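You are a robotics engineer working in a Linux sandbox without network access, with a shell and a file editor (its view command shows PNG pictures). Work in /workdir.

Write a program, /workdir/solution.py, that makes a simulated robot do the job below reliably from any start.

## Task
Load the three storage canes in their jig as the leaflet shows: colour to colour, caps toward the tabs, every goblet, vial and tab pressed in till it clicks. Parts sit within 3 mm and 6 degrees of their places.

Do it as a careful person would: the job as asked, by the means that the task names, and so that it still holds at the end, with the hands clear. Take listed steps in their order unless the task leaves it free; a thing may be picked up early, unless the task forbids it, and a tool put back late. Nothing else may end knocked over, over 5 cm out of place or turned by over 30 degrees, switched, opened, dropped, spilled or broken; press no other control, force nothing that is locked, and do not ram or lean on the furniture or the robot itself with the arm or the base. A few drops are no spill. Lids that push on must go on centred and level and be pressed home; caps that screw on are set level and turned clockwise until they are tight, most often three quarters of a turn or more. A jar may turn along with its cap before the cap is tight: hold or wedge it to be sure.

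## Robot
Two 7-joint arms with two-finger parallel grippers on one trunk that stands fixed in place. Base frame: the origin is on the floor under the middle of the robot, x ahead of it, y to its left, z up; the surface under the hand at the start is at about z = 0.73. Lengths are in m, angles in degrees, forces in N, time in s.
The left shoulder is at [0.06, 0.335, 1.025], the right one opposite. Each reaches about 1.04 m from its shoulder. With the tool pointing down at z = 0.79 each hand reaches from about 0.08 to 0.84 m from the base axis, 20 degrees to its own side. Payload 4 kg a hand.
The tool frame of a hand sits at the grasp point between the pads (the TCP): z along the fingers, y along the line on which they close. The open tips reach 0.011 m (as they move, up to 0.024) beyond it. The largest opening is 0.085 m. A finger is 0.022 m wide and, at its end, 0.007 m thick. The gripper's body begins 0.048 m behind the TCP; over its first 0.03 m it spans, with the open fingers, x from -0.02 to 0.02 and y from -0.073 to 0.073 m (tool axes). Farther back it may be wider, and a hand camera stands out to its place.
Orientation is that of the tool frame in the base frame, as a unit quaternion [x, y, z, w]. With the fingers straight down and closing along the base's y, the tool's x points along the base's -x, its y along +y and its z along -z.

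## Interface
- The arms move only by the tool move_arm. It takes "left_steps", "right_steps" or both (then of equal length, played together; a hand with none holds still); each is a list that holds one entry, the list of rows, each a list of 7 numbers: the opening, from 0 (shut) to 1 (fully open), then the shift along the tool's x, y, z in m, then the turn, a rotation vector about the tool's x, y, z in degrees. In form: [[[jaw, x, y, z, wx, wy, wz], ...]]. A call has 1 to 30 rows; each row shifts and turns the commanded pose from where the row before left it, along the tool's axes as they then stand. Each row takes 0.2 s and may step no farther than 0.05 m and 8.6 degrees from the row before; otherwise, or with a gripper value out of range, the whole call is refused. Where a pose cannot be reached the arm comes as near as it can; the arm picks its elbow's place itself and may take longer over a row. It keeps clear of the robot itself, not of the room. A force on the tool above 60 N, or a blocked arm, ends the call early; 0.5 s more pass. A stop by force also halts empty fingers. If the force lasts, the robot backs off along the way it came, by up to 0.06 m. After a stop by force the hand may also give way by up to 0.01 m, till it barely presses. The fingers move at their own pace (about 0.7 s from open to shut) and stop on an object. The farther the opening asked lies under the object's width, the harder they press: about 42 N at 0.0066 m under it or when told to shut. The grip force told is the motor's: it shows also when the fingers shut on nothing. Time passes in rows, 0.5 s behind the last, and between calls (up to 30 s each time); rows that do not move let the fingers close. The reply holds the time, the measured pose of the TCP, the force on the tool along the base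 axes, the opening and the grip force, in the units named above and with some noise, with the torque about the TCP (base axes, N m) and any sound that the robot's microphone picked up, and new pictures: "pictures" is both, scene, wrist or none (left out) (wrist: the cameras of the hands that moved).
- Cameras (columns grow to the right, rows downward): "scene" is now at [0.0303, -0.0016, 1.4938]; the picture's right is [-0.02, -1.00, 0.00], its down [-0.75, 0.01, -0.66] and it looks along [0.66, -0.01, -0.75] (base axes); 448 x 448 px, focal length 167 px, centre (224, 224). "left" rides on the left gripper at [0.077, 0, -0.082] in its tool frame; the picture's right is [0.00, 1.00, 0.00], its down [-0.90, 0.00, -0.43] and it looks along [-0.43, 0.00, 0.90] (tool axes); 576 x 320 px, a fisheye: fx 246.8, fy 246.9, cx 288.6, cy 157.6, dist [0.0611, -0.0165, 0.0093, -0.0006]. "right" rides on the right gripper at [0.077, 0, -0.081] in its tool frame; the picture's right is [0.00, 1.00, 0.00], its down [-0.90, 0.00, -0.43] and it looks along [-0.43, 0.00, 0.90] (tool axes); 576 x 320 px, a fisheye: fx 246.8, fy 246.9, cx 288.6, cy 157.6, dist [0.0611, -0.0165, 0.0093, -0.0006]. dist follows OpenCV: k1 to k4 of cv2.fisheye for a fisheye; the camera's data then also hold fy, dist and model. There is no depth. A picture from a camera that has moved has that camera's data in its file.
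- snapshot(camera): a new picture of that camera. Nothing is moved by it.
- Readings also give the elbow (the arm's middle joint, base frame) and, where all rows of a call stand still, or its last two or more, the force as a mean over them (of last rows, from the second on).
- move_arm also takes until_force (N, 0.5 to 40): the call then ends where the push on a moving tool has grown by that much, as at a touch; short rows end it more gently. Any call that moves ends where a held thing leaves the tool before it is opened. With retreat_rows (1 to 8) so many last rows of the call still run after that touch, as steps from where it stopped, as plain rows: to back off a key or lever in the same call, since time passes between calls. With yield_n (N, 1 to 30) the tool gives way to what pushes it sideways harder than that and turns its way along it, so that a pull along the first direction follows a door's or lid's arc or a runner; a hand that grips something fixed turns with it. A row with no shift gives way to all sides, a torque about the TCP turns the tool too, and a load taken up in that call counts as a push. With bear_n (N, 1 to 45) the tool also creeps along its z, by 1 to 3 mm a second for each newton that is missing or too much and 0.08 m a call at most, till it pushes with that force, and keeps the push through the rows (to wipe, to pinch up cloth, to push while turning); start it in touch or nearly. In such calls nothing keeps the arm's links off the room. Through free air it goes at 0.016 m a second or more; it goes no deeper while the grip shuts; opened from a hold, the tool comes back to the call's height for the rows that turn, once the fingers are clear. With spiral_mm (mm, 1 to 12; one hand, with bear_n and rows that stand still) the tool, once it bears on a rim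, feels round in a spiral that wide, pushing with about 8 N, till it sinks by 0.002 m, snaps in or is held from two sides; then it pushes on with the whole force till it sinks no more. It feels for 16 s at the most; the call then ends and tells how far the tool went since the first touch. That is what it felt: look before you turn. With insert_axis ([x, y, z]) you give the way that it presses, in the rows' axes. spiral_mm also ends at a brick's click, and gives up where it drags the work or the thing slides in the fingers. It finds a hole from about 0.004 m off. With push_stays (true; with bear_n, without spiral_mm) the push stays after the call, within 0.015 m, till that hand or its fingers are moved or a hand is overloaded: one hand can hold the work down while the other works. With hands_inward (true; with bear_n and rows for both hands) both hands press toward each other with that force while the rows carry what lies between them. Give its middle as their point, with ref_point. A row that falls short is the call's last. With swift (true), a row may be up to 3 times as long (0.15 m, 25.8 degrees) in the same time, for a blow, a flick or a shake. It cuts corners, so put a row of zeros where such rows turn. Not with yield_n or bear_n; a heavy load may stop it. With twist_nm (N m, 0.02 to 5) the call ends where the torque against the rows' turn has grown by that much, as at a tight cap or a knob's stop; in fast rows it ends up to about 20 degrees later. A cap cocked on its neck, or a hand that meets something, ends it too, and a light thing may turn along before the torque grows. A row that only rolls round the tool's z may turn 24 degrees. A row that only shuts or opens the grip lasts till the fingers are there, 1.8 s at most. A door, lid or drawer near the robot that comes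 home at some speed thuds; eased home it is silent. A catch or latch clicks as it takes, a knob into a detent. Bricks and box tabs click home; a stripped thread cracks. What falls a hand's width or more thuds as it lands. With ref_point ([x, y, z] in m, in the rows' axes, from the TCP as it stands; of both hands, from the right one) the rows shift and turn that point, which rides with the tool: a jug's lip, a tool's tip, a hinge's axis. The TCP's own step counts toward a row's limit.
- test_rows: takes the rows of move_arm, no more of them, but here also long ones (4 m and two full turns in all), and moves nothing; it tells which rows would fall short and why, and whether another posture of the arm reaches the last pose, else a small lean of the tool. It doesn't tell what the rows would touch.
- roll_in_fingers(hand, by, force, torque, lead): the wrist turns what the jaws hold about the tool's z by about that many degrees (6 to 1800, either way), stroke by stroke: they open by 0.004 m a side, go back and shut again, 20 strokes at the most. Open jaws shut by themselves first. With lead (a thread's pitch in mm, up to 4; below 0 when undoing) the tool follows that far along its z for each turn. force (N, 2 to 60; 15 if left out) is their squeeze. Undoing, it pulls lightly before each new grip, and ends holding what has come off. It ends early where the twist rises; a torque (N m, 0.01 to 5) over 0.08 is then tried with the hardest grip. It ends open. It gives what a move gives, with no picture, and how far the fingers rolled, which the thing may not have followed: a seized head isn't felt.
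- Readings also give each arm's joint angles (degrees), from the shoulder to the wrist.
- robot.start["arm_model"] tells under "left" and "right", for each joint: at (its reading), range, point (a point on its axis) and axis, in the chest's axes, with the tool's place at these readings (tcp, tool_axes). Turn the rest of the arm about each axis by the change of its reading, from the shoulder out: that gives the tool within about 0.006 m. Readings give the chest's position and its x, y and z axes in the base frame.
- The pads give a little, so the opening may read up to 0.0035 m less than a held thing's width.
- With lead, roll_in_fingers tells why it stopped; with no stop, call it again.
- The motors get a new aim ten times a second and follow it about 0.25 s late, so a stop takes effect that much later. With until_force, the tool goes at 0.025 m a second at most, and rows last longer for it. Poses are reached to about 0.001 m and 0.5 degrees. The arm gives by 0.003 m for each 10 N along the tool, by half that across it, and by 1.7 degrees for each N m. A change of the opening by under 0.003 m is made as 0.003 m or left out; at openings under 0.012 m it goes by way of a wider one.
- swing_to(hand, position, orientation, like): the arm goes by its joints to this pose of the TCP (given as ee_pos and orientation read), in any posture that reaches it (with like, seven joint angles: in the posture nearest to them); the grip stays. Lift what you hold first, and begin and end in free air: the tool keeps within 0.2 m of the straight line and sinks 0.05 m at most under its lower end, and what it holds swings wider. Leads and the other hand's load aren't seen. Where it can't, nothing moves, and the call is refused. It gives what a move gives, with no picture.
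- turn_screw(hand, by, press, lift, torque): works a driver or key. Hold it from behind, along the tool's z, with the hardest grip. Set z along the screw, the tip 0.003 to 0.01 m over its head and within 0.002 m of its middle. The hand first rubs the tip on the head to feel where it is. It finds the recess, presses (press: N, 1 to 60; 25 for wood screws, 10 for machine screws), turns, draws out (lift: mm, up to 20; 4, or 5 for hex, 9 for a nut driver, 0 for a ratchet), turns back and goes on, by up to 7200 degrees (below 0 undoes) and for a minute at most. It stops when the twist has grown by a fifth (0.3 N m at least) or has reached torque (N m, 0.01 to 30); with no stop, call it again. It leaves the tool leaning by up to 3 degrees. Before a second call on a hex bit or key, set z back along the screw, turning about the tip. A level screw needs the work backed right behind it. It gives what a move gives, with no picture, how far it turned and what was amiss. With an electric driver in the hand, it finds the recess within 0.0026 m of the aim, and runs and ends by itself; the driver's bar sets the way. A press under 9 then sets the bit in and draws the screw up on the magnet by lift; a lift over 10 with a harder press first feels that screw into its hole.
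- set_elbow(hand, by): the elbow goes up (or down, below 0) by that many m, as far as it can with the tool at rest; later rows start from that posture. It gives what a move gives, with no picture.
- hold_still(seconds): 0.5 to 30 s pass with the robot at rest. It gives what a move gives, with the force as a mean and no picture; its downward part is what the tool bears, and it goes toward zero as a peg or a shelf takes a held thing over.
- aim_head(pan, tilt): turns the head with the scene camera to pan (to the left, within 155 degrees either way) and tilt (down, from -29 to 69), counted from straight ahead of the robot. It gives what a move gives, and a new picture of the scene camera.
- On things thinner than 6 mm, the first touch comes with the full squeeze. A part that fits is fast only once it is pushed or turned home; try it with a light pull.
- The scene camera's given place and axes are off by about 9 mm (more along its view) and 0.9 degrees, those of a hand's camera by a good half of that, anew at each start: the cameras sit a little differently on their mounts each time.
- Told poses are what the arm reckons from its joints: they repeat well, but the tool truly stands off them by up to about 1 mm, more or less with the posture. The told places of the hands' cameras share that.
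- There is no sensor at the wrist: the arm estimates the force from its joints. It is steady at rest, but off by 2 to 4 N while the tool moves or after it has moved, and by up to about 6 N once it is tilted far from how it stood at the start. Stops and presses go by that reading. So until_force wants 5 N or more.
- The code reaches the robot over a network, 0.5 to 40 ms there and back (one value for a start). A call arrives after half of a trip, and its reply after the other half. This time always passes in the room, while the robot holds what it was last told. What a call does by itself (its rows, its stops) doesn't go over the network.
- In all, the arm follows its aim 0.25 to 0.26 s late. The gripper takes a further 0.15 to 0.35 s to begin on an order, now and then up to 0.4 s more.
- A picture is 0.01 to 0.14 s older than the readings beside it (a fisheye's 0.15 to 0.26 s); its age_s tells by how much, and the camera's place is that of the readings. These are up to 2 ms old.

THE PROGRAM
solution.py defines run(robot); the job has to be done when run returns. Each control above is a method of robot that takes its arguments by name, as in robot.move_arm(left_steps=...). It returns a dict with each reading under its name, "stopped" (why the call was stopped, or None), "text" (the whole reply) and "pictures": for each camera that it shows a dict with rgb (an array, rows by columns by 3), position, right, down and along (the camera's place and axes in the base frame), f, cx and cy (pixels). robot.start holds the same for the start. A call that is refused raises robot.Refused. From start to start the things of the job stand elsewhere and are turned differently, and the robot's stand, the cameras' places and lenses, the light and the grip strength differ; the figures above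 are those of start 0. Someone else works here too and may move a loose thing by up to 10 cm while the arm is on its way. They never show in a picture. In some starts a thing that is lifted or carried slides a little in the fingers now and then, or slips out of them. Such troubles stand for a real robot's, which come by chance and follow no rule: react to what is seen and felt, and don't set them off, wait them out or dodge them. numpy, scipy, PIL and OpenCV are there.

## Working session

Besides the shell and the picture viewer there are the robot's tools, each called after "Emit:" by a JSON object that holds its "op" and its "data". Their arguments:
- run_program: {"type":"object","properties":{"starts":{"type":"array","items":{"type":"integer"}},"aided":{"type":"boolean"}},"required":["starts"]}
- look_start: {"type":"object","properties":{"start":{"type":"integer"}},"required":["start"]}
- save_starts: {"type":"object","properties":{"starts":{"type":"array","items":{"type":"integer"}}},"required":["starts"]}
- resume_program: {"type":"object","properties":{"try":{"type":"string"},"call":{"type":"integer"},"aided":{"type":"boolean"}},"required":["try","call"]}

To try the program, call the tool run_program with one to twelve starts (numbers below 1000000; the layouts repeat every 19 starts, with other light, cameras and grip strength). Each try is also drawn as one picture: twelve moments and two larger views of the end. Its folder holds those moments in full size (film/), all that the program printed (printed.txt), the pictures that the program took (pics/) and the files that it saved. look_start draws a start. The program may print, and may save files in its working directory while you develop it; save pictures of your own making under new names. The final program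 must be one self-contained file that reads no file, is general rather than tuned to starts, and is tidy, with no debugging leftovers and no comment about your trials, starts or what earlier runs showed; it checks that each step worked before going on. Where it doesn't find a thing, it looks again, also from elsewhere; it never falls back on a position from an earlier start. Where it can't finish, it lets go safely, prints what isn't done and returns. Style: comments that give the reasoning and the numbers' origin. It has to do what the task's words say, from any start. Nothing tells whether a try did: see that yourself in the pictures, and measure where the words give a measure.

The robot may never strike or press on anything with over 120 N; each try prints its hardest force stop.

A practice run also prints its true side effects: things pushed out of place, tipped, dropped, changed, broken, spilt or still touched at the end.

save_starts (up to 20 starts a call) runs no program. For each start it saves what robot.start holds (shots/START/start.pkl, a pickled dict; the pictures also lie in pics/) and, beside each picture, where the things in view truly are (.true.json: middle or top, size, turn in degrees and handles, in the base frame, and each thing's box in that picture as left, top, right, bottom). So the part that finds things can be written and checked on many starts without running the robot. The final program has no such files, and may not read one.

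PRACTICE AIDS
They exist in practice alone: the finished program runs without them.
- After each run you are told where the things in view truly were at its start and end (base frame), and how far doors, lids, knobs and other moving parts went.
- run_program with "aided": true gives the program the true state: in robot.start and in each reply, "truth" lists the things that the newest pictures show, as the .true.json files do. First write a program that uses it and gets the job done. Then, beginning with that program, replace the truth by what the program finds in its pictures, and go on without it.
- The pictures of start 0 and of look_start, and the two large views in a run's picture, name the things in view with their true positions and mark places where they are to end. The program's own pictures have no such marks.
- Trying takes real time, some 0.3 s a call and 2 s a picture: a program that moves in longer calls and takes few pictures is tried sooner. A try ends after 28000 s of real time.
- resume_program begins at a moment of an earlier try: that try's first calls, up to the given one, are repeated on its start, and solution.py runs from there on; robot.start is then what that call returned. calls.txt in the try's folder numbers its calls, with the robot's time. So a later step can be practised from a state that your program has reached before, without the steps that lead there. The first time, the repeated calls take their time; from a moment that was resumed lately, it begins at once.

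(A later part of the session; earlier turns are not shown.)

```bash
cd /workdir && cat dev/src/g_grasps.py dev/src/h_job.py
```

```text
# ---------------------------------------------------------------- planning grasps
# Costs are rough marks for the risk of a move: 0 for a grasp in the open, 4 for a second handling.

PAD = 11 * MM               # half a finger's width
LEAST_GAP = 0.8 * MM        # about the error of a fitted pose


def clearance(scene, points, limit=5 * MM):
    """How near each row of points comes to a scene, up to a limit; all below a thing counts as it.

    A gap above a surface counts threefold: a touch from above is felt and does no harm.
    """
    flat = points.reshape(-1, 3)
    gaps = np.full(len(flat), limit)
    low, high = flat.min(0) - limit, flat.max(0) + limit
    for shape, frame in scene:
        for solid in shape.solids:
            corners = apply(frame, solid.corners)
            first, last = corners.min(0) - Z, corners.max(0)
            if (first < high).all() and (last > low).all():
                near = np.flatnonzero(((flat > first - limit) & (flat < last + limit)).all(1))
                upward = solid.planes[:, :3] @ frame[2, :3]
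                planes = (solid.planes * (1 + 2 * upward[:, None] ** 4))[upward > -0.3]
                depth = apply(inverse(frame), flat[near]) @ planes[:, :3].T + planes[:, 3]
                gaps[near] = np.minimum(gaps[near], depth.max(1))
    return gaps.reshape(points.shape[:-1]).min(-1)


def gap_cost(gap):
    return np.where(gap < LEAST_GAP, np.inf, 3 * ramp(gap, 4 * MM, LEAST_GAP) ** 2)


@functools.lru_cache(maxsize=None)
def finger_sweep(width, opening):
    """Points in the tool's frame on the undersides of all that the fingers cross as they shut."""
    inner, outer, across = width / 2, opening / 2, np.linspace(-PAD, PAD, 9)
    points = [(x, y, 0) for x in across for y in np.linspace(inner, outer + 7.2 * MM, 7)]
    points += [(x, outer + y * MM, z * MM) for x in across for y, z in ((10.5, -6.3), (13.5, -6.3))]
    points += [(x, y, z * MM) for x in (-PAD, PAD) for z in (-6, -13, -21, -30)
               for y in np.linspace(inner, outer + 13.5 * MM, 5)]
    points = np.array(points) + fingertip(width) * Z
    return np.vstack([points, points * (1, -1, 1)])


def hand_body(opening):
    """Points of the hand behind its pads."""
    points = hand_points(round(opening / MM))
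    return points[points[:, 2] < -12 * MM]


# A way to pinch a part, in its frame and in mm: a pose between the two contacts with y along the
# closing line and z pointing into the part; the part's width there; points that the pads should
# cover and how many make a full hold; the pads' shifts along x and depths along z to try.
Pinch = collections.namedtuple("Pinch", "frame width contacts full offsets dips cost seats")
Grasp = collections.namedtuple("Grasp", "cost tool grip width opening seats")


def pinch_frame(point, closing, down):
    return pose(np.array(point) * MM, np.column_stack([np.cross(closing, down), closing, down]))


def patch(xs, zs):
    return np.array([(x, 0, z) for x in xs for z in zs]) * MM


def pinches(part):
    """The ways to pinch a part as it lies; one that may put it into its seat says so."""
    up = part.frame[2, :3]

    def lowest(*axes):
        return max([sign * axis for axis in axes for sign in (1, -1)], key=lambda axis: -axis @ up)

    if part.kind in ("goblet", "vial"):
        half = round(part.shape.corners[:, 0].max() / MM)
        offsets = np.arange(-half + 3, half - 2, 3 if part.kind == "vial" else 8)
        level = unit(np.cross(up, X))
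        for roll in (0, 10, -10, 20, -20, 30, -30):
            frame = turn(X, roll) @ pinch_frame((0, 0, 0), level, np.cross(X, level) * -1)
            yield Pinch(frame, 2 * RADIUS, patch(range(-half, half + 1), [0]), 19, offsets,
                        (4.5, 3), (roll / 22) ** 2, True)
        # A vial also fits between the jaws end to end; its rims hold up to 25 degrees askew.
        for skew in (0, 8, -8, 16, -16, 25, -25) if part.kind == "vial" else ():
            c, s = math.cos(math.radians(skew)), math.sin(math.radians(skew))
            closing = c * X + s * level
            frame = pinch_frame((0, 0, 0), closing, -np.cross(X, level))
            spots = (-5, 0, 5) if not skew else np.array([-1, 1]) * (23 * abs(s) - RADIUS * c)
            yield Pinch(frame, round(46 * c + 2 * RADIUS * abs(s)), patch(spots, [0]), len(spots),
                        (0, 3, -3, 6, -6), (4.5, 3), 1 + (skew / 25) ** 2, False)
    elif part.kind == "tab":
        size = np.array([12, 16, 17])
        for k, closing in enumerate(np.eye(3)):
            if abs(closing @ up) < 0.6:
                frame = pinch_frame((0, 0, 0), closing, lowest(*np.delete(np.eye(3), k, 0)))
                face = (np.abs(frame[:3, [0, 2]]).T @ size - 2) / 2
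                yield Pinch(frame, size[k], patch(*(np.linspace(-h, h, 5) for h in face)), 14,
                            np.arange(-10, 11, 2), (5, 3.5, 2, 0), 0, k == 1)
    else:
        for x in CLIPS[1:]:
            cost = (x / 65) ** 2        # the cane's weight twists a grip away from its middle
            yield Pinch(pinch_frame((x, 0, 6.4), Y, lowest(Z)), 16.4,
                        patch((-4, 0, 4), np.arange(-6, 7, 2)), 15, (0, 5, -5), (7, 5, 2, -1, -2.5),
                        cost, True)
            yield Pinch(pinch_frame((x, 0, 3.5), X, -Z), 10,
                        patch((-7.5, 7.5), np.arange(-9, 1, 1.5)), 10, np.arange(-12, 13, 3),
                        (0, -2, -4), cost + 0.3, True)
        for x in (3, 55):
            yield Pinch(pinch_frame((x, 0, 1), Z, lowest(Y)), STRIP,
                        patch(range(-10, 11, 5), (-5, -2, 1)), 10, (0,), (4, 1), (x / 65) ** 2, False)


# The room left beside a part for either finger, in mm, and its cost.
SLACKS = [(6, 6, 0), (4, 4, 0.2), (2.5, 2.5, 0.8), (1.3, 1.3, 2.2), (2, 6, 1), (6, 2, 1),
          (1.2, 4, 2), (4, 1.2, 2), (1.2, 10, 2.5), (10, 1.2, 2.5)]


def all_grasps(part):
    """Every grasp of a part that holds it, with a cost that leaves its surroundings aside."""
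    for pinch in pinches(part):
        frame, width = part.frame @ pinch.frame, pinch.width * MM
        for lean in range(-50, 51, 10):
            tilt = turn(Y, lean)
            slant = angle_between((frame @ tilt)[:3, 2], -Z)
            if slant > 52 or abs(frame[2, 1]) > 0.65:
                continue
            for offset, dip in itertools.product(pinch.offsets, pinch.dips):
                # The pads' lowest corner goes as deep as the dip.
                tips = pose((offset * MM, 0, dip * MM - PAD * abs(tilt[2, 0]))) @ tilt
                x, _, z = apply(inverse(tips), pinch.contacts).T
                hold = min(1, ramp(np.minimum(PAD - np.abs(x), -z), 0, 3 * MM).sum() / pinch.full)
                if hold < 0.2:
                    continue
                cost = pinch.cost + 4 * (1 - hold) ** 2 + (slant / 45) ** 2 + (offset / 40) ** 2
                grip = pinch.frame @ tips @ pose(-fingertip(width) * Z)
                for left, right, tight in SLACKS:
                    yield Grasp(cost + tight, part.frame @ grip @ pose((left - right) / 2 * MM * Y),
                                grip, width, width + (left + right) * MM, pinch.seats and hold > 0.4)


def free_grasps(part, scene):
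    """The grasps whose fingers are free, the cheapest first. One like a failed one costs more."""
    grasps, waiting = sorted(all_grasps(part), key=lambda grasp: grasp.cost), []
    for first in range(0, len(grasps), 200):
        batch = grasps[first:first + 200]
        gaps = clearance(scene, np.array([apply(grasp.tool, finger_sweep(grasp.width, grasp.opening))
                                          for grasp in batch]))
        for grasp, cost in zip(batch, gap_cost(gaps)):
            if cost < np.inf:
                cost += sum(3 for failed in part.failures if abs(failed[:3, 1] @ grasp.tool[:3, 1]) > 0.97
                            and np.linalg.norm(failed[:3, 3] - grasp.tool[:3, 3]) < 7 * MM)
                waiting.append(grasp._replace(cost=grasp.cost + cost))
        waiting.sort(key=lambda grasp: -grasp.cost)
        while waiting and (waiting[-1].cost < batch[-1].cost or batch[-1] is grasps[-1]):
            grasp = waiting.pop()
            yield grasp
            yield grasp._replace(tool=grasp.tool @ turn(Z, 180), grip=grasp.grip @ turn(Z, 180))


def hover_over(tool, points):
    """The pose above another at which the given points of the tool clear all loose things."""
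    return shifted(tool, Z * max(0.02, BENCH_Z + 0.07 - apply(tool, points)[:, 2].min()))


def backed_off(tool, distance=0.03):
    return tool @ pose(-distance * Z)


# A handling: who takes a part how, and the part's pose when it is let go, in its seat or not.
Plan = collections.namedtuple("Plan", "cost side grasp end seated")


class Planner:
    """Plans one handling of a part: into its seat if it can be, else to a better place."""

    def __init__(self, room, scene, part, sides):
        self.room, self.scene, self.part, self.sides = room, scene, part, sides

    def reaches(self, side, tool, opening, load=np.zeros((0, 3))):
        """Whether an arm can go down to a pose from above, with the rest of the hand free."""
        points = np.vstack([hand_points(round(opening / MM)), load])
        return (self.room.posture(side, tool, points, margin=3 * MM) is not None
                and self.room.posture(side, hover_over(backed_off(tool), points), points) is not None
                and clearance(self.scene, apply(tool, hand_body(opening))) > 4 * MM)

    def into_seat(self, side, grasp, seat):
        """The cost and the part's pose for seating it. A tube may go in at any roll."""
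        if not grasp.seats:
            return None
        ends = [seat]
        if self.part.kind in ("goblet", "vial"):
            level = -math.degrees(math.atan(grasp.grip[2, 1] / (grasp.grip[1, 1] + 1e-9)))
            level += 180 * ((turn(X, level) @ grasp.grip)[2, 2] > 0)
            ends = [seat @ turn(X, level + roll) for roll in (0, 7, -7, 14, -14)]
        load = apply(inverse(grasp.grip), self.part.shape.corners)
        for end in ends:
            tool = end @ grasp.grip
            slant = angle_between(tool[:3, 2], -Z)
            if slant < (36 if self.part.kind == "cane" else 23) and self.reaches(side, tool, 0.026, load):
                sweep = apply(tool, finger_sweep(grasp.width, grasp.width + RELEASE))
                cost = gap_cost(clearance(self.scene, sweep)) + (slant / 18) ** 2
                if cost < np.inf:
                    return cost, end
        return None

    def tipped(self):
        """Orientations to let the part go in, each with the cost of what is then still to do.

        A hand can lean 50 degrees one way and 25 the other; from 20 degrees short of a face, a tab
        or cane drops onto that face.
        """
        part = self.part
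        axes = pose(axes=part.frame[:3, :3])
        if part.kind in ("goblet", "vial"):
            level = laid((0, 0, 0), heading(axes[:3, 0])) @ inverse(along((0, 0, 0), axes[:3, 0])) @ axes
            return [(level @ turn(X, roll), abs(roll) / 30) for roll in (0, 10, -10, 20, -20)]
        off = angle_between(axes[:3, 2], Z)
        pivot = unit(np.cross(axes[:3, 2], Z)) if 1 < off < 160 else unit(axes[:3, 0] * (1, 1, 0))
        ways = [(turn(pivot, off - short) @ axes, short / 30) for short in (0, 8, 15, 20) if short <= off]
        if off > 115:
            ways += [(turn(pivot, angle) @ axes, 4 + (90 - angle) / 30) for angle in (82, 75, 70, 55)]
        return ways + [(axes, 5 + 4 * (off > 115))] * (off > 20)

    def onto_bench(self, side, grasp, spots):
        """The cost and the part's pose for laying it on a free spot, turned for its next handling."""
        part = self.part
        sweep = apply(grasp.grip, finger_sweep(grasp.width, grasp.opening))
        load = apply(inverse(grasp.grip), part.shape.corners)
        for axes, cost in self.tipped():
            rest = -apply(axes, part.shape.corners)[:, 2].min()
            fall = max(0, -apply(axes, sweep)[:, 2].min() - rest + 0.5 * MM)    # if the fingers land first
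            if fall > 3 * MM or angle_between((axes @ grasp.grip)[:3, 2], -Z) > 55:
                continue
            # Lengthwise like the seats; a tab that is still to be tipped with its label to the right.
            lying = part.kind == "tab" and 45 < angle_between(axes[:3, 2], Z) < 135
            now = heading(axes[:3, 2 if lying else 0])
            for extra, spot in itertools.product((0, 180) if part.kind == "cane" else (0, 45, -45, 180),
                                                 spots):
                end = laid((*spot, BENCH_Z + rest + fall), -90 + extra - now) @ axes
                if self.reaches(side, end @ grasp.grip, grasp.opening, load):
                    return 4 + cost + fall / MM / 2 + abs(extra) / 90, end
        return None

    def best(self, seat, spots):
        """The cheapest plan, or None. Without a seat, the part is only to be put out of the way."""
        best = None
        for grasp in free_grasps(self.part, self.scene):
            if best and grasp.cost + (0 if seat is not None else 4) >= best.cost:
                break
            for rank, side in enumerate(self.sides):
                cost = grasp.cost + 0.7 * rank
                if (best and cost >= best.cost) or not self.reaches(side, grasp.tool, grasp.opening):
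                    continue
                result = None if seat is None else self.into_seat(side, grasp, seat)
                seated = result is not None
                if not seated and not (best and cost + 4 >= best.cost):
                    result = self.onto_bench(side, grasp, spots)
                if result and not (best and cost + result[0] >= best.cost):
                    best = Plan(cost + result[0], side, grasp, result[1], seated)
        return best


RELEASE = 10 * MM           # by which the jaws open to let a seated part go


def free_spots(origin, scene, part):
    """Free places on the bench before the jig, within reach of both arms; the roomiest first."""
    grid = level_grid((-0.26, -0.16), (-0.11, 0.21), 0.02, 0).reshape(-1, 3) + origin
    things = np.vstack([apply(frame, shape.skin) for shape, frame in scene
                        if shape not in (BENCH, FURNITURE)])
    length = part.shape.corners[:, 0].max()
    line = np.outer(np.linspace(-length, length, 25), Y)
    room = cKDTree(things[:, :2]).query((grid[:, None] + line)[..., :2])[0].min(1)
    merit = np.minimum(room, 0.06) - 0.1 * np.linalg.norm(grid[:, :2] - (0.45, -0.03), axis=1)
    spots = []
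    for k in np.argsort(-merit):
        if room[k] > 0.02 and all(np.linalg.norm(grid[k, :2] - spot) > 0.05 for spot in spots):
            spots.append(grid[k, :2])
    return spots[:3]


# ---------------------------------------------------------------- the job

PARKED = {"left": laid((0.36, 0.55, 1.05), 180) @ DOWN, "right": laid((0.38, -0.37, 1.05), 180) @ DOWN}


class Job:
    def __init__(self, robot):
        self.robot = robot
        self.arms = {side: Arm(robot, side) for side in ("right", "left")}
        self.working = None
        self.jig = self.room = None

    def take(self, side):
        """An arm to work with; the other one is parked out of its way first."""
        if self.working != side:
            other = self.arms["left" if side == "right" else "right"]
            other.travel(self.room, PARKED[other.side])
            self.working = side
        return self.arms[side]

    def viewpoint(self, side, target, yaw, distance, offsets=(np.zeros(3),)):
        """A tool pose that has a point in the clear middle of its picture, or None.

        The point lies 15 degrees off the fingers' direction, seen from the camera at
        (77, 0, -82) mm. Out of reach, the hand leans toward its shoulder or the open bench.
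        """
        upright = turn(Z, yaw) @ DOWN @ pose((0.27 * distance - 0.077, 0, 0.082 - distance))
        for lean in (0, 10, 20, 30, 40):
            for toward in (SHOULDER[side], self.jig[:3, 3] - 0.2 * X):
                tool = pose(target) @ turn(unit(np.cross(Z, toward - target)), lean) @ upright
                tool = shifted(tool, Z * 0.7 * distance * (1 - math.cos(math.radians(lean))))
                if all(self.room.posture(side, shifted(tool, offset), hand_points(85), True)
                       is not None for offset in offsets):
                    return tool
        return None

    def look_at(self, side, stations, distance):
        """Pictures of points (x, y from the jig's middle), each with the hand at a yaw."""
        arm, views = self.take(side), []
        for x, y, yaw in stations:
            tool = self.viewpoint(side, self.jig[:3, 3] + (x, y, 0), yaw, distance)
            if tool is not None and arm.travel(self.room, tool):
                views.append(arm.look())
        return views
```

```bash
cd /workdir && cat dev/src/e_arm.py
```

```text
# ---------------------------------------------------------------- the arms

# Shoulders from the task; link lengths from the joints' points in robot.start["arm_model"].
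SHOULDER = {"left": np.array([0.06, 0.335, 1.025]), "right": np.array([0.06, -0.335, 1.025])}
UPPER_ARM, FOREARM, HAND = 0.4208, 0.3143, 0.3095
JOINT_SIGNS = {"left": np.array([-1, 1, 1, 1, 1, 1, 1]), "right": np.array([1, 1, -1, 1, -1, 1, -1])}
# Some degrees inside the joints' ranges, and clear of a straight elbow or wrist.
JOINT_LOW = np.array([-168, 3, -168, 25, -168, 18, -168])
JOINT_HIGH = np.array([168, 120, 168, 140, 168, 112, 168])
FULL_OPENING = 0.085
DOWN = pose(axes=np.diag([-1.0, 1.0, -1.0]))    # fingers down, the camera on the robot's side


def about_z(angle):
    c, s = math.cos(angle), math.sin(angle)
    return np.array([[c, -s, 0], [s, c, 0], [0, 0, 1]])


def about_y(angle):
    c, s = math.cos(angle), math.sin(angle)
    return np.array([[c, 0, s], [0, 1, 0], [-s, 0, c]])


def joints_for(side, tool, swivel):
    """Joint angles for a tool pose, the elbow swung inward from upright; None out of reach."""
    wrist = tool[:3, 3] - HAND * tool[:3, 2] - SHOULDER[side]
    span = np.linalg.norm(wrist)
    if not 0.2 < span < UPPER_ARM + FOREARM:
        return None
    ahead = wrist / span
    up = unit(Z - ahead * ahead[2])
    inward = np.cross(up, ahead) * (1 if side == "right" else -1)
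    cosine = (UPPER_ARM ** 2 + span ** 2 - FOREARM ** 2) / (2 * UPPER_ARM * span)
    swivel = math.radians(swivel)
    links = [cosine * ahead
             + math.sqrt(1 - cosine ** 2) * (math.cos(swivel) * up + math.sin(swivel) * inward)]
    links += [unit(wrist - UPPER_ARM * links[0]), tool[:3, 2]]

    # Each pair of joints, a roll and a bend, points the next link.
    axes, angles = np.eye(3), []
    for link in links:
        x, y, z = link @ axes
        angles += [math.atan2(y, x), math.acos(min(1.0, max(-1.0, z)))]
        axes = axes @ about_z(angles[-2]) @ about_y(angles[-1])
    x, y, _ = -tool[:3, 0] @ axes
    joints = np.degrees([*angles, math.atan2(y, x)]) * JOINT_SIGNS[side]
    return joints if ((JOINT_LOW < joints) & (joints < JOINT_HIGH)).all() else None


def links_at(side, joints):
    """Elbow, wrist and tool pose at these joint angles."""
    angles = np.radians(joints * JOINT_SIGNS[side])
    axes, points = np.eye(3), [SHOULDER[side]]
    for k, length in enumerate((UPPER_ARM, FOREARM, HAND)):
        axes = axes @ about_z(angles[2 * k]) @ about_y(angles[2 * k + 1])
        points.append(points[-1] + length * axes[:, 2])
    return points[1], points[2], pose(points[3], axes @ about_z(angles[6] + math.pi))


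def blend(start, end, share):
    """The pose a share of the way from one pose to another."""
    rotation = Rotation.from_matrix(start[:3, :3].T @ end[:3, :3]).as_rotvec()
    return pose(start[:3, 3] + share * (end[:3, 3] - start[:3, 3]),
                start[:3, :3] @ Rotation.from_rotvec(share * rotation).as_matrix())


@functools.lru_cache(maxsize=None)
def hand_points(opening_mm):
    return np.vstack([gripper_shape(opening_mm).skin, WRIST.skin])


class Room:
    """Keeps the arms off the furniture, which stands fixed round the jig."""

    def __init__(self, jig):
        self.origin = jig[:3, 3]

    def clear(self, side, joints, points, margin, travelling):
        """Whether the links, and points that ride with the tool, are free at these angles."""
        elbow, wrist, tool = links_at(side, joints)
        # The housings of elbow and wrist stand about 70 mm out from the links' lines.
        if FURNITURE.depth(np.array([elbow, wrist]) - self.origin).min() < 0.062 + 2 * margin:
            return False
        riding = apply(tool, points) - self.origin
        return (FURNITURE.depth(riding).min() > margin
                and not (travelling and CLUTTER.depth(riding).min() < 0))

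    def posture(self, side, tool, points, travelling=False, margin=10 * MM):
        """Joint angles that reach a pose freely, the elbow a little inward if it can; or None."""
        for swivel in (15, 30, 0, 45):
            joints = joints_for(side, tool, swivel)
            if joints is not None and self.clear(side, joints, points, margin, travelling):
                return joints
        return None

    def route(self, side, start, end, points):
        """Postures to pass between two others, drawn up toward a high one as little as will do."""
        high = joints_for(side, laid((0.42, SHOULDER[side][1] / 3, 1.02), 180) @ DOWN, 15)

        def drawn(joints, share):
            return joints + share * (high - joints) * (np.arange(7) < 6)

        def free(a, b):
            count = int(np.abs(b - a).max() / 4) + 4
            return all(self.clear(side, a + (b - a) * k / count, points, 5 * MM, True)
                       for k in range(1, count))

        routes = [[]]
        for share in (0.1, 0.2, 0.4, 0.7, 1):
            routes += [[drawn((start + end) / 2, share)], [drawn(start, share), drawn(end, share)]]
        for vias in routes:
            if all(map(free, [start, *vias], [*vias, end])):
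                return [*vias, end]
        return None


class Arm:
    """One arm with its gripper and camera. Rows are relative, so it keeps the commanded pose."""

    def __init__(self, robot, side):
        self.robot, self.side, self.reading = robot, side, robot.start
        self.aim, self.jaw = self.tool, FULL_OPENING
        self.camera = Camera(robot.start["pictures"][side], self.tool)

    def read(self, name):
        return np.array(self.reading[f"{self.side}_{name}"], float)

    @property
    def tool(self):
        return pose(self.read("ee_pos"), Rotation.from_quat(self.read("orientation")).as_matrix())

    @property
    def joints(self):
        return self.read("joint angles")

    @property
    def width(self):
        return float(self.read("width"))

    @property
    def force(self):
        mean = self.reading.get(f"{self.side}_mean force")
        return self.read("force") if mean is None else np.array(mean)

    @property
    def clicked(self):
        return "snap" in self.reading["text"].split("heard:")[-1]

    def move(self, target, step=0.03, rest=0, **options):
        """Goes straight to a pose and waits for rest rows. Tells whether nothing stopped it."""
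        start = self.aim
        count = math.ceil(max(np.linalg.norm(target[:3, 3] - start[:3, 3]) / step,
                              turn_between(start, target) / 8) - 1e-6)
        poses = [blend(start, target, min(1, k / max(count, 1))) for k in range(count + rest + 1)]
        rows = []
        for before, after in zip(poses, poses[1:]):
            change = inverse(before) @ after
            rotation = Rotation.from_matrix(change[:3, :3]).as_rotvec(degrees=True)
            rows.append([self.jaw / FULL_OPENING, *change[:3, 3].round(7).tolist(),
                         *rotation.round(5).tolist()])
        for first in range(0, len(rows), 30):
            self.reading = self.robot.move_arm(**{f"{self.side}_steps": [rows[first:first + 30]]},
                                               **options)
            if self.reading["stopped"] or "bear_n" in options:
                self.aim = self.tool
                return not self.reading["stopped"]
        self.aim = poses[-1]
        return True

    def move_by(self, offset, **options):
        return self.move(shifted(self.aim, offset), **options)

    def set_jaw(self, opening):
        self.jaw = float(opening)
        self.move(self.aim, rest=1)

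    def swing(self, joints, splits=2):
        """Goes by the joints to a posture; a swing that is refused as too wide is halved."""
        target = links_at(self.side, joints)[2]
        try:
            self.reading = self.robot.swing_to(
                hand=self.side, position=target[:3, 3].tolist(), like=joints.tolist(),
                orientation=Rotation.from_matrix(target[:3, :3]).as_quat().tolist())
        except self.robot.Refused:
            return (splits > 0 and self.swing((self.joints + joints) / 2, splits - 1)
                    and self.swing(joints, splits - 1))
        self.aim = self.tool if self.reading["stopped"] else target
        return not self.reading["stopped"]

    def travel(self, room, target, load=np.zeros((0, 3))):
        """Goes high over the bench to a pose, with a load given by points in the tool's frame."""
        points = np.vstack([hand_points(round(self.width / MM)), load])
        end = room.posture(self.side, target, points)
        route = None if end is None else room.route(self.side, self.joints, end, points)
        return route is not None and all(map(self.swing, route))

    def look(self):
        """A picture, after a rest: pictures lag by up to 0.26 s and the arm by as much."""
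        self.move(self.aim, rest=1)
        picture = self.robot.snapshot(camera=self.side)["pictures"][self.side]
        return View(picture, self.camera, self.width)
```

```bash
cd /workdir && cat dev/src/d_vision.py
```

```text
# ---------------------------------------------------------------- cameras

BENCH_GREY = np.array([131, 134, 133])     # the bench's median colour over many cameras


class Camera:
    """What has been learnt of one hand's camera: its true seat on the mount and its colour cast.

    The two arms reckon the same place up to 2 mm apart; base turns this arm's poses into common ones.
    """

    def __init__(self, picture, tool):
        self.mount = inverse(tool) @ told_place(picture)
        self.base, self.error = np.eye(4), np.eye(4)
        self.gain = np.ones(3, np.float32)


def told_place(picture):
    axes = np.column_stack([picture["right"], picture["down"], picture["along"]])
    return pose(picture["position"], Rotation.from_matrix(axes).as_matrix())


def likeness(rgb, colour):
    """How much pixels look like a colour, 0 to 1, whether in shade or in a highlight."""
    r, g, b = rgb[..., 0], rgb[..., 1], rgb[..., 2]
    total = r + g + b + 40
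    if colour == RED:
        return ramp((r - np.maximum(g, b)) / total, 0.10, 0.20)
    if colour == GREEN:
        return ramp(np.minimum((g - r) / total, 2.5 * (g - b) / total), 0.05, 0.14)
    if colour == BLUE:
        return ramp(np.minimum((b - r) / total, 2.5 * (b - g) / total), 0.08, 0.17)
    if colour == PINK:
        return (ramp((r - g) / total, 0.025, 0.07) * ramp((b - g) / total, -0.04, -0.015)
                * ramp((r - g) / total, 0.28, 0.18))
    if colour == PALE:      # the trays, half again as bright as the bench, on a row of pixels
        return ramp(total / total.max(-1, keepdims=True), 0.76, 0.92)
    return ramp(total, 420, 260)


class View:
    """One fisheye picture with the pose from which it was taken."""

    def __init__(self, picture, camera, opening):
        self.picture, self.camera, self.opening = picture, camera, opening
        self.told = told_place(picture)
        self.focal = np.array([picture["f"], picture["fy"]])
        self.middle = np.array([picture["cx"], picture["cy"]])

    @property
    def tool(self):
        return self.camera.base @ self.told @ inverse(self.camera.mount)

    @property
    def place(self):
        return self.camera.base @ self.told @ self.camera.error

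    @property
    def eye(self):
        return self.place[:3, 3]

    @property
    def fingers(self):
        return gripper_shape(round(self.opening / MM)), self.tool

    def rgb(self):
        return self.picture["rgb"].astype(np.float32) * self.camera.gain

    def _stretch(self, angle):
        return 1 + np.polyval(np.append(self.picture["dist"][::-1], 0), angle * angle)

    def project(self, points):
        local = apply(inverse(self.place), points)
        radius = np.hypot(local[..., 0], local[..., 1]) + 1e-12
        angle = np.arctan2(radius, local[..., 2])
        scale = angle * self._stretch(np.minimum(angle, 1.5)) / radius
        return self.middle + self.focal * local[..., :2] * scale[..., None]

    def rays(self, pixels):
        flat = (pixels - self.middle) / self.focal
        radius = np.linalg.norm(flat, axis=-1) + 1e-12
        angle = radius
        for _ in range(6):
            angle = radius / self._stretch(np.minimum(angle, 1.5))
        local = np.concatenate([flat * (np.sin(angle) / radius)[..., None],
                                np.cos(angle)[..., None]], -1)
        return local @ self.place[:3, :3].T

    def on_level(self, pixels, height):
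        """Where the rays of pixels meet a level plane."""
        rays = self.rays(pixels)
        return self.eye + rays * ((height - self.eye[2]) / np.minimum(rays[..., 2:], -1e-3))

    def within(self, pixels, margin=3):
        """Pixels inside the frame and inside the lens's circle, some 275 px in radius."""
        rows, columns = self.picture["rgb"].shape[:2]
        return ((pixels.min(-1) >= margin) & (pixels[..., 0] < columns - margin)
                & (pixels[..., 1] < rows - margin)
                & (np.linalg.norm(pixels - self.middle, axis=-1) < 275 - margin))

    def sees(self, points, scene=()):
        """Which points lie in the picture, behind neither the fingers nor the given scene."""
        flat = points.reshape(-1, 3)
        free = cast([self.fingers, *scene], self.eye, unit(flat - self.eye))[1] < 0
        return (free & self.within(self.project(flat))).reshape(points.shape[:-1])

    def sample(self, pixels, image=None):
        """Interpolated values of the picture, or of a map of its size, at pixels."""
        image = self.rgb if image is None else image
        flat = pixels.reshape(-1, 2).astype(np.float32)
        padded = np.resize(flat, (len(flat) // 1024 + 1, 1024, 2))      # remap limits a row's length
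        values = cv2.remap(image, padded, None, cv2.INTER_LINEAR)
        return values.reshape(-1, *image.shape[2:])[:len(flat)].reshape(
            pixels.shape[:-1] + image.shape[2:])

    def colours_at(self, points):
        return self.sample(self.project(points))


# ---------------------------------------------------------------- fitting shapes to pictures

def outline(view, shape, frame, scene):
    """Where a shape should show colour edges: points, pixels, outward normals, inner colours."""
    points, tangents, first, second, rim = shape.edge_samples
    sight = apply(inverse(frame), view.eye) - points
    keep = rim | (((first * sight).sum(1) > 0) != ((second * sight).sum(1) > 0))
    points, tangents = apply(frame, points[keep]), tangents[keep] @ frame[:3, :3].T
    pixels = view.project(points)
    step = view.project(points + 1e-4 * tangents) - pixels
    normals = unit(step)[:, ::-1] * (1, -1)
    keep = view.within(pixels, 5)
    points, pixels, normals = points[keep], pixels[keep], normals[keep]

    # An edge counts where the model has one colour for 2 px on one side and another on the other.
    probes = pixels[:, None] + np.array([-2, -0.4, 0.4, 2])[:, None] * normals[:, None]
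    colour, owner = (a.reshape(-1, 4) for a in cast([(shape, frame), view.fingers, *scene],
                                                    view.eye, view.rays(probes).reshape(-1, 3)))
    colour = np.minimum(colour, OTHER)
    rank = np.where(owner == 0, colour, NOTHING)
    flip = rank[:, 2] < rank[:, 1]
    inner = np.minimum(rank[:, 1], rank[:, 2])
    keep = ((colour[:, 0] == colour[:, 1]) & (colour[:, 2] == colour[:, 3])
            & (colour[:, 1] != colour[:, 2]) & (inner < OTHER) & (owner != 1).all(1))
    normals[flip] *= -1
    return points[keep], pixels[keep], normals[keep], inner[keep]


def find_edges(view, pixels, normals, colours, reach):
    """How far along its normal each expected edge truly lies (px), and whether it was found."""
    offsets = np.arange(-reach - 2, reach + 2.1, 0.5)
    line = pixels[:, None] + offsets[:, None] * normals[:, None]
    sideways = normals[:, None, ::-1] * (1, -1)
    profile = sum(view.sample(line + k * sideways) for k in (-0.8, 0, 0.8)) / 3
    like = np.zeros(profile.shape[:2])
    for colour in np.unique(colours):
        like[colours == colour] = likeness(profile[colours == colour], colour)

    # The colour tells which edge it is; the steepest change of the picture tells where it is.
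    slope = np.linalg.norm(profile[:, 2:] - profile[:, :-2], axis=2)
    before, here, after = slope[:, 2:-4], slope[:, 3:-3], slope[:, 4:-2]
    contrast = np.maximum(like[:, :-8], like[:, 1:-7]) - like[:, 8:]
    offsets = offsets[4:-4]
    merit = np.sqrt(here) * contrast * np.exp(-0.5 * (offsets / reach) ** 2)
    merit[(here < before) | (here < after) | (contrast < 0.3)] = 0
    best = merit.argmax(1)
    rows = np.arange(len(best))
    a, b, c = before[rows, best], here[rows, best], after[rows, best]
    peak = np.clip((c - a) / (2 * (2 * b - a - c) + 1e-6), -0.5, 0.5)
    return offsets[best] + 0.5 * peak, merit[rows, best] > 0


def edge_equations(view, shape, frame, scene, reach):
    """Found edge points, the pixel shift per metre of each, their misses, and the number sought."""
    points, pixels, normals, colours = outline(view, shape, frame, scene)
    if not len(points):
        return points, points, np.zeros(0), 0
    miss, found = find_edges(view, pixels, normals, colours, reach)
    gradient = np.stack([((view.project(points + 1e-5 * axis) - pixels) * normals).sum(1) / 1e-5
                         for axis in (X, Y, Z)], 1)
    return points[found], gradient[found], miss[found], len(points)


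def motion_jacobian(points, gradient, frame):
    """Pixel shifts for a small shift and turn (m, rad) of points about a frame, in its axes."""
    return np.hstack([gradient @ frame[:3, :3],
                      np.cross(points - frame[:3, 3], gradient) @ frame[:3, :3]])


def nudge(step):
    return pose(step[:3], Rotation.from_rotvec(step[3:6]).as_matrix())


def spread(mm, degrees):
    """Standard deviations of a pose along and about its own axes, in m and rad."""
    return np.concatenate([np.broadcast_to(mm, 3) * MM, np.radians(np.broadcast_to(degrees, 3))])


def robust_solve(jacobian, miss, sigma, moved, reach):
    """Least squares in which stray edges fade out; sigma ties the sum of steps to the start."""
    step = np.zeros(len(sigma))
    for scale in np.geomspace(max(reach / 2, 0.5), max(reach / 6, 0.35), 5):
        # Neighbouring samples share their errors, so each counts as if good to 1 px only.
        weight = 1 / (1 + ((miss - jacobian @ step) / scale) ** 2) ** 2
        step = np.linalg.solve(jacobian.T @ (jacobian * weight[:, None]) + np.diag(sigma ** -2.0),
                               jacobian.T @ (weight * miss) - moved / sigma ** 2)
    return step


def fit(shape, frame, views, sigma, scene=(), reaches=(8, 5, 3, 2)):
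    """Moves a shape till its outline lies on the views' edges; also gives the share that do."""
    moved, quality = np.zeros(6), 0.0
    for reach in reaches:
        equations = [edge_equations(view, shape, frame, scene, reach) for view in views]
        points, gradient, miss = (np.concatenate([e[k] for e in equations]) for k in range(3))
        if len(miss) < 8:
            return frame, 0.0
        jacobian = motion_jacobian(points, gradient, frame)
        step = robust_solve(jacobian, miss, sigma, moved, reach)
        frame, moved = frame @ nudge(step), moved + step
        quality = np.exp(-0.5 * ((miss - jacobian @ step) / 0.8) ** 2).sum() / sum(
            e[3] for e in equations)
    return frame, quality


def fit_jig_and_camera(camera, jig, views):
    """Fits the jig's place and the camera's seat together, from views turned different ways."""
    sigma = np.concatenate([spread((20, 20, 0.01), (0.01, 0.01, 5)), spread(8, 1)])
    moved, quality, camera.error = np.zeros(12), 0.0, np.eye(4)
    for reach in (16, 14, 10, 7, 5, 3, 3):
        rows, misses, sought = [], [], 0
        for view in views:
            points, gradient, miss, count = edge_equations(view, JIG, jig, (), reach)
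            rows.append(np.hstack([motion_jacobian(points, gradient, jig),
                                   -motion_jacobian(points, gradient, view.place)]))
            misses.append(miss)
            sought += count
        jacobian, miss = np.vstack(rows), np.concatenate(misses)
        step = robust_solve(jacobian, miss, sigma, moved, reach)
        jig, camera.error = jig @ nudge(step[:6]), camera.error @ nudge(step[6:])
        moved += step
        quality = (np.abs(miss - jacobian @ step) < 1.5).sum() / max(sought, 1)
    return quality, jig, camera.error


def calibrate(camera, jig, views):
    """The jig's pose once the camera is fitted to it; None if the two don't agree.

    Rails repeat every 46 mm and a rough pose may be 20 mm off, so the fit starts from several
    places. A true fit has over 0.65 of the edges in place, a false one under 0.5.
    """
    # The bench is some 3/4 of each picture: its grey sets the white balance and the brightness.
    pixels = np.vstack([view.picture["rgb"][20:200:4, 80:500:4].reshape(-1, 3) for view in views])
    camera.gain = (BENCH_GREY / np.median(pixels, 0)).astype(np.float32)
    fits = []
    for x, y in itertools.product((0, 14 * MM, -14 * MM), repeat=2):
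        fits.append(fit_jig_and_camera(camera, jig @ pose((x, y, 0)), views))
        if fits[-1][0] > 0.65:
            break
    quality, jig, camera.error = max(fits, key=lambda result: result[0])
    return jig if quality > 0.5 else None
```

```bash
cd /workdir && cat dev/src/f_finding.py
```

```text
# ---------------------------------------------------------------- finding things

def level_grid(low, high, pitch, height):
    """Points of a level plane, indexed by x and then y."""
    x, y = np.meshgrid(np.arange(low[0], high[0], pitch), np.arange(low[1], high[1], pitch),
                       indexing="ij")
    return np.stack([x, y, np.full_like(x, height)], -1)


def find_jig(views):
    """The jig's rough pose from its six coloured blocks and three dark rails; None if unseen."""
    pitch = 4 * MM
    grid = level_grid((0.2, -0.7), (1.0, 0.7), pitch, BENCH_Z + 22 * MM)
    best, best_score = None, 0.6
    for view in views:
        rgb, seen = view.colours_at(grid), view.sees(grid)
        maps = {colour: cv2.blur(likeness(rgb, colour) * seen, (3, 3)) for colour in (*COLOURS, DARK)}
        for yaw in np.arange(-120, -59, 1.5):
            def shown(colour, x, y):
                dx, dy, _ = apply(turn(Z, yaw), np.array([x, y, 0]) * MM) / pitch
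                return cv2.warpAffine(maps[colour], np.array([[1, 0, -dy], [0, 1, -dx]]),
                                      grid.shape[1::-1])
            blocks = sum(shown(colour, x, y) for colour, y in RAIL_Y.items() for x in (-150, 150))
            rails = sum(shown(DARK, x, y) - shown(DARK, x, y - 23)
                        for y in RAIL_Y.values() for x in (-100, 0, 100))
            score = blocks / 6 + rails / 27
            at = np.unravel_index(score.argmax(), score.shape)
            if score[at] > best_score:
                best, best_score = laid((*grid[at][:2], BENCH_Z), yaw), score[at]
    return best


PITCH = 2 * MM      # of the maps of the bench: a sixth of a part's width


def best_matches(terms, yaws, count):
    """The best places of a pattern on maps, as (score, cell, yaw), 12 mm apart at least.

    Each term is a map, points of the pattern (x, y in mm) and the weight of the map's mean there.
    """
    best = np.full(terms[0][0].shape, -np.inf, np.float32)
    best_yaw = np.zeros(best.shape)
    for yaw in yaws:
        score = 0
        for values, points, weight in terms:
            cells = np.array(points) @ turn(Z, yaw)[:2, :2].T * MM / PITCH
            half = int(np.abs(cells).max()) + 1
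            kernel = np.zeros((2 * half + 1,) * 2, np.float32)
            np.add.at(kernel, tuple(np.round(cells + half).astype(int).T), weight / len(cells))
            score = score + cv2.filter2D(values, -1, kernel, borderType=cv2.BORDER_CONSTANT)
        best_yaw[score > best] = yaw
        best = np.maximum(best, score)
    matches = []
    for _ in range(count):
        cell = np.unravel_index(best.argmax(), best.shape)
        matches.append((best[cell], cell, best_yaw[cell]))
        cv2.circle(best, (int(cell[1]), int(cell[0])), round(12 * MM / PITCH), -1e9, -1)
    return matches


def row(first, last, y=(0,)):
    return [(x, side) for x in np.arange(first, last + 0.1, 2) for side in y]


def colour_maps(view, scene):
    """Per pixel: its likeness to red, blue, green and pink, and whether that tells of loose parts.

    It doesn't on the fingers and the leaflet, nor where a known thing has that colour.
    """
    rows, columns = view.rgb.shape[:2]
    pixels = np.stack(np.meshgrid(np.arange(0.5, columns, 2), np.arange(0.5, rows, 2)), -1)
    colour, owner = cast([view.fingers, *scene], view.eye, view.rays(pixels).reshape(-1, 3))
    blind = (owner == 0) | (colour == PRINTED) | ~view.within(pixels).ravel()
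    usable = np.stack([~blind & (colour != c) & (colour > GREEN if c == PINK else True)
                       for c in range(4)], -1)
    usable = cv2.erode(usable.reshape(*pixels.shape[:2], 4).astype(np.float32), np.ones((3, 3)))
    usable = cv2.resize(usable, (columns, rows), interpolation=cv2.INTER_NEAREST)
    shown = np.stack([likeness(view.rgb, c) for c in range(4)], -1).astype(np.float32)
    shown[..., PINK] *= 1 - cv2.dilate(shown[..., RED].copy(), np.ones((3, 3)))     # blurred red looks pink
    return shown, usable


class ColourHull:
    """Where the views agree on a colour. A point inside a coloured part has it in all of them."""

    HEIGHTS = np.arange(4, 29, 4) * MM      # from a tube on the bench to one on the rails

    def __init__(self, views, low, high, scene):
        self.floor = level_grid(low, high, PITCH, BENCH_Z)
        self.points = self.floor[:, :, None] + self.HEIGHTS[:, None] * Z
        votes = np.zeros((*self.points.shape[:-1], 4), np.float32)
        voters = np.full_like(votes, 0.1)
        for view in views:
            shown, usable = colour_maps(view, scene)
            distance = np.linalg.norm(self.floor - view.eye, axis=-1)
            near = (distance < 0.48) & view.within(view.project(self.floor), -20)
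            pixels = view.project(self.points[near])
            weight = (0.25 / distance[near, None, None]) ** 2
            votes[near] += weight * view.sample(pixels, shown * usable)
            voters[near] += weight * view.sample(pixels, usable)
        self.share = votes / voters

    def plan(self, colour):
        return self.share[..., colour].max(2)

    def height(self, place, colour):
        """The height at which a colour is best agreed on near a place."""
        near = np.linalg.norm(self.floor[..., :2] - place[:2], axis=-1) < 7 * MM
        weight = (self.share[near][..., colour] ** 4).sum(0) + 1e-9
        return BENCH_Z + weight @ self.HEIGHTS / weight.sum()

    def axis(self, cell, yaw, ends, colours):
        """The pose of a long part at a cell, sloped by the heights at two places along it (mm)."""
        level = laid(self.floor[cell], yaw)
        a, b = (apply(level, x * MM * X) for x in ends)
        a[2], b[2] = self.height(a, colours[0]), self.height(b, colours[1])
        return along(a - ends[0] * MM * unit(b - a), b - a)

    def erase(self, part):
        near = np.linalg.norm(self.floor - part.frame[:3, 3], axis=-1) < 0.17
        local = apply(inverse(part.frame), self.points[near].reshape(-1, 3))
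        inside = (part.shape.depth(local) < 2.5 * MM).reshape(near.sum(), -1).any(1)
        for colour in {part.colour, PINK}:
            self.share[..., colour][tuple(np.argwhere(near)[inside].T)] = 0


class Part:
    def __init__(self, kind, colour, frame=None):
        self.kind, self.colour, self.frame, self.quality = kind, colour, frame, 0.0
        self.shape, self.failures = SHAPES[kind, colour], []

    def __str__(self):
        return f"{COLOUR_NAME[self.colour]} {self.kind}"

    @property
    def item(self):
        return self.shape, self.frame


def nearest_views(views, frame, count):
    """The views that show a place best: near and with no finger in the way."""
    place = frame[:3, 3]
    showing = [view for view in views if view.sees(place[None])[0]]
    return sorted(showing, key=lambda view: np.linalg.norm(view.eye - place))[:count]


def cap_cue(part, frame, views, scene):
    """How much a goblet's cap end shows a white cylinder: a bright crest between darker flanks."""
    contrasts = []
    for view in views:
        crest = apply(frame, np.outer((39, 41, 43), MM * X))
        across = unit(np.cross(frame[:3, 0], crest - view.eye))
        points = crest[:, None] + np.arange(-9, 10)[:, None] * MM * across[:, None]
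        if view.sees(points).all():
            white = view.colours_at(points).min(-1).mean(0)
            contrasts.append(1 - max(white[:6].min(), white[13:].min()) / (white[6:13].max() + 1))
    return 2 * np.mean(contrasts) if contrasts else 0.0


def label_cue(part, frame, views, scene):
    """How much less colour a tab's label face has than its other faces; unseen faces count little."""
    patch = np.array(list(itertools.product((-3, 0, 3), repeat=2)))
    paleness = []
    for axis, sign in itertools.product((2, 0, 1), (1, -1)):
        points = apply(frame, np.insert(patch, axis, sign * (6, 8, 8.5)[axis], 1) * MM)
        total, weight = 0.05, 0.25
        for view in views:
            facing = sign * frame[:3, axis] @ unit(view.eye - points[4])
            if facing > 0.15:
                seen = view.sees(points, scene) * facing
                total += seen @ (1 - likeness(view.colours_at(points), part.colour))
                weight += seen.sum()
        paleness.append(total / weight)
    return 0.5 * (paleness[0] - max(paleness[1:]))


CUES = {"goblet": cap_cue, "tab": label_cue}
END_FOR_END = pose(-6.25 * MM * X) @ turn(Z, 180) @ pose(6.25 * MM * X)     # about a goblet's colour
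# The twelve ways in which a tab can fill a near cube.
TAB_WAYS = [face @ turn(Z, quarter) for quarter in (0, 90)
            for face in (np.eye(4), turn(X, 180), turn(X, 90), turn(X, -90), turn(Y, 90), turn(Y, -90))]
# How far a rough pose may be off, in mm and degrees; a tube's roll means nothing.
ROUGH = {"cane": spread(5, (20, 2, 2)), "goblet": spread(5, (0.01, 5, 5)),
         "vial": spread(4, (0.01, 8, 10)), "tab": spread(4, 10)}


def best_fit(part, frames, views, scene):
    """The best fit from several rough poses, with its quality; only the likelier are carried through."""
    def ranked(frames, views, *reaches):
        fits = [fit(part.shape, frame, views, ROUGH[part.kind], scene, *reaches) for frame in frames]
        cue = CUES.get(part.kind, lambda *_: 0) if len(fits) > 1 else lambda *_: 0
        return sorted(fits, key=lambda result: -result[1] - cue(part, result[0], views, scene))

    if len(frames) > 4:
        frames = [frame for frame, _ in ranked(frames, views[:4], (6, 3))[:4]]
    return ranked(frames, views)[0]


def candidates(hull, kind, colour, count):
    """Rough poses of parts of one kind and colour, each in all the ways that it could lie."""
    plan = hull.plan(colour)
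    if kind == "cane":
        terms = [(plan, row(-144, 144, (-2, 2)), 1), (plan, row(-144, 144, (-18, 18)), -0.5)]
        yaws = np.arange(0, 180, 1.5)
    elif kind == "goblet":
        terms = [(plan, row(-38, 38, (-2, 2)), 1), (plan, row(-38, 38, (-14, 14)), -0.5)]
        yaws = np.arange(0, 180, 4)
    elif kind == "vial":
        terms = [(plan, row(14, 20, (-2, 0, 2)), 0.6), (plan, row(-6, 4), -0.4),
                 (hull.plan(PINK), row(-17, -15, (-2, 0, 2)), 0.5)]
        yaws = np.arange(0, 360, 6)
    else:
        terms, yaws = [(plan, row(-6, 6, (-6, -3, 0, 3, 6)), 1)], np.arange(0, 90, 15)
    for score, cell, yaw in best_matches(terms, yaws, count):
        if score < 0.4:
            break
        if kind == "cane":
            middle = hull.axis(cell, yaw, (-100, 100), (colour, colour))
            yield [middle @ turn(Z, end) @ pose(2 * MM * Z) @ turn(X, roll) @ pose(-5 * MM * Z)
                   for end in (0, 180) for roll in (0, 45, -45, 90, -90, 180)]
        elif kind == "goblet":
            middle = hull.axis(cell, yaw, (-28, 28), (colour, colour)) @ pose(6.25 * MM * X)
            yield [middle, middle @ END_FOR_END]
        elif kind == "vial":
            yield [hull.axis(cell, yaw, (-16.6, 16.7), (PINK, colour))]
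        else:
            place = (*hull.floor[cell][:2], hull.height(hull.floor[cell], colour))
            yield [laid(place, yaw + extra) @ turn(Y, 90) for extra in (0, 30, 60)]


def overlap(part, other):
    """Whether two parts would run through each other."""
    local = apply(inverse(other.frame) @ part.frame, part.shape.skin)
    return (other.shape.depth(local) < 0).mean() > 0.08


def find_parts(views, low, high, scene, wanted):
    """Loose parts in an area, the large kinds first; wanted tells how many of each to look for."""
    hull, found = ColourHull(views, low, high, scene), []
    for kind, colour in itertools.product(KINDS, COLOURS):
        count, fitted = wanted.get((kind, colour), 0), []
        for frames in candidates(hull, kind, colour, count if kind == "cane" else count and count + 4):
            part, chosen = Part(kind, colour), nearest_views(views, frames[0], 5)
            if chosen:
                others = scene + [other.item for other in found]
                part.frame, part.quality = best_fit(part, frames, chosen, others)
                if kind == "tab" and part.quality > 0.3:
                    ways = [part.frame @ way for way in TAB_WAYS]
                    part.frame, part.quality = best_fit(part, ways, chosen, others)
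                fitted.append(part)
        for part in sorted(fitted, key=lambda part: -part.quality):
            if count and part.quality > TRUE_FIT and not any(overlap(part, other) for other in found):
                found.append(part)
                hull.erase(part)
                count -= 1
    return found


def find_trays(views, low, high, scene):
    """The trays that stand in an area, as (shape, pose): pale tops with darker rims round them."""
    trays = []
    for shape, height in zip(TRAYS, (4, 4, 12)):
        grid = level_grid(low, high, PITCH, BENCH_Z + height * MM)
        total, weight = np.zeros(grid.shape[:2]), np.full(grid.shape[:2], 1e-3)
        for view in views:
            pixels = view.project(grid)
            bright = np.log(view.rgb.sum(-1) + 40)
            relief = np.clip(bright - cv2.GaussianBlur(bright, (0, 0), 6), -0.12, 0.12)
            near = view.within(pixels, 12) * (0.25 / np.linalg.norm(grid - view.eye, axis=-1)) ** 4
            total, weight = total + near * view.sample(pixels, relief), weight + near
        relief = (total / weight).astype(np.float32)
        for other, frame in scene + trays:
            if other is not BENCH:
                relief[other.depth(apply(inverse(frame), grid - (height - 1) * MM * Z)) < 4 * MM] = 0
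        inside, outside = [], []
        for top in shape.solids:
            if top.colour == PALE and abs(top.centre[2] / MM - height) < 1:
                points, _, first, second, _ = Shape([top], 4 * MM).edge_samples
                upper = (first + second)[:, 2] > 0.5
                outward = (first + second)[upper, :2]
                inside += list(points[upper, :2] / MM - 3 * outward)
                outside += list(points[upper, :2] / MM + 3 * outward)
        fits = [fit(shape, laid((*grid[cell][:2], BENCH_Z), yaw),
                    nearest_views(views, pose(grid[cell]), 6), TRAY_SPREAD, scene + trays)
                for _, cell, yaw in best_matches([(relief, inside, 1), (relief, outside, -1)],
                                                 np.arange(-44, 45, 2), 2)]
        frame, quality = max(fits, key=lambda result: result[1])
        DEBUG.append(quality)
        if quality > 0.3:
            trays.append((shape, frame))
    return trays


TRAY_SPREAD = spread((5, 5, 0.01), (0.01, 0.01, 3))
TRUE_FIT = 0.4      # true fits have 0.55 to 0.9 of their edges in place, chance ones under 0.4
KINDS = ("cane", "goblet", "vial", "tab")
DEBUG = []
```

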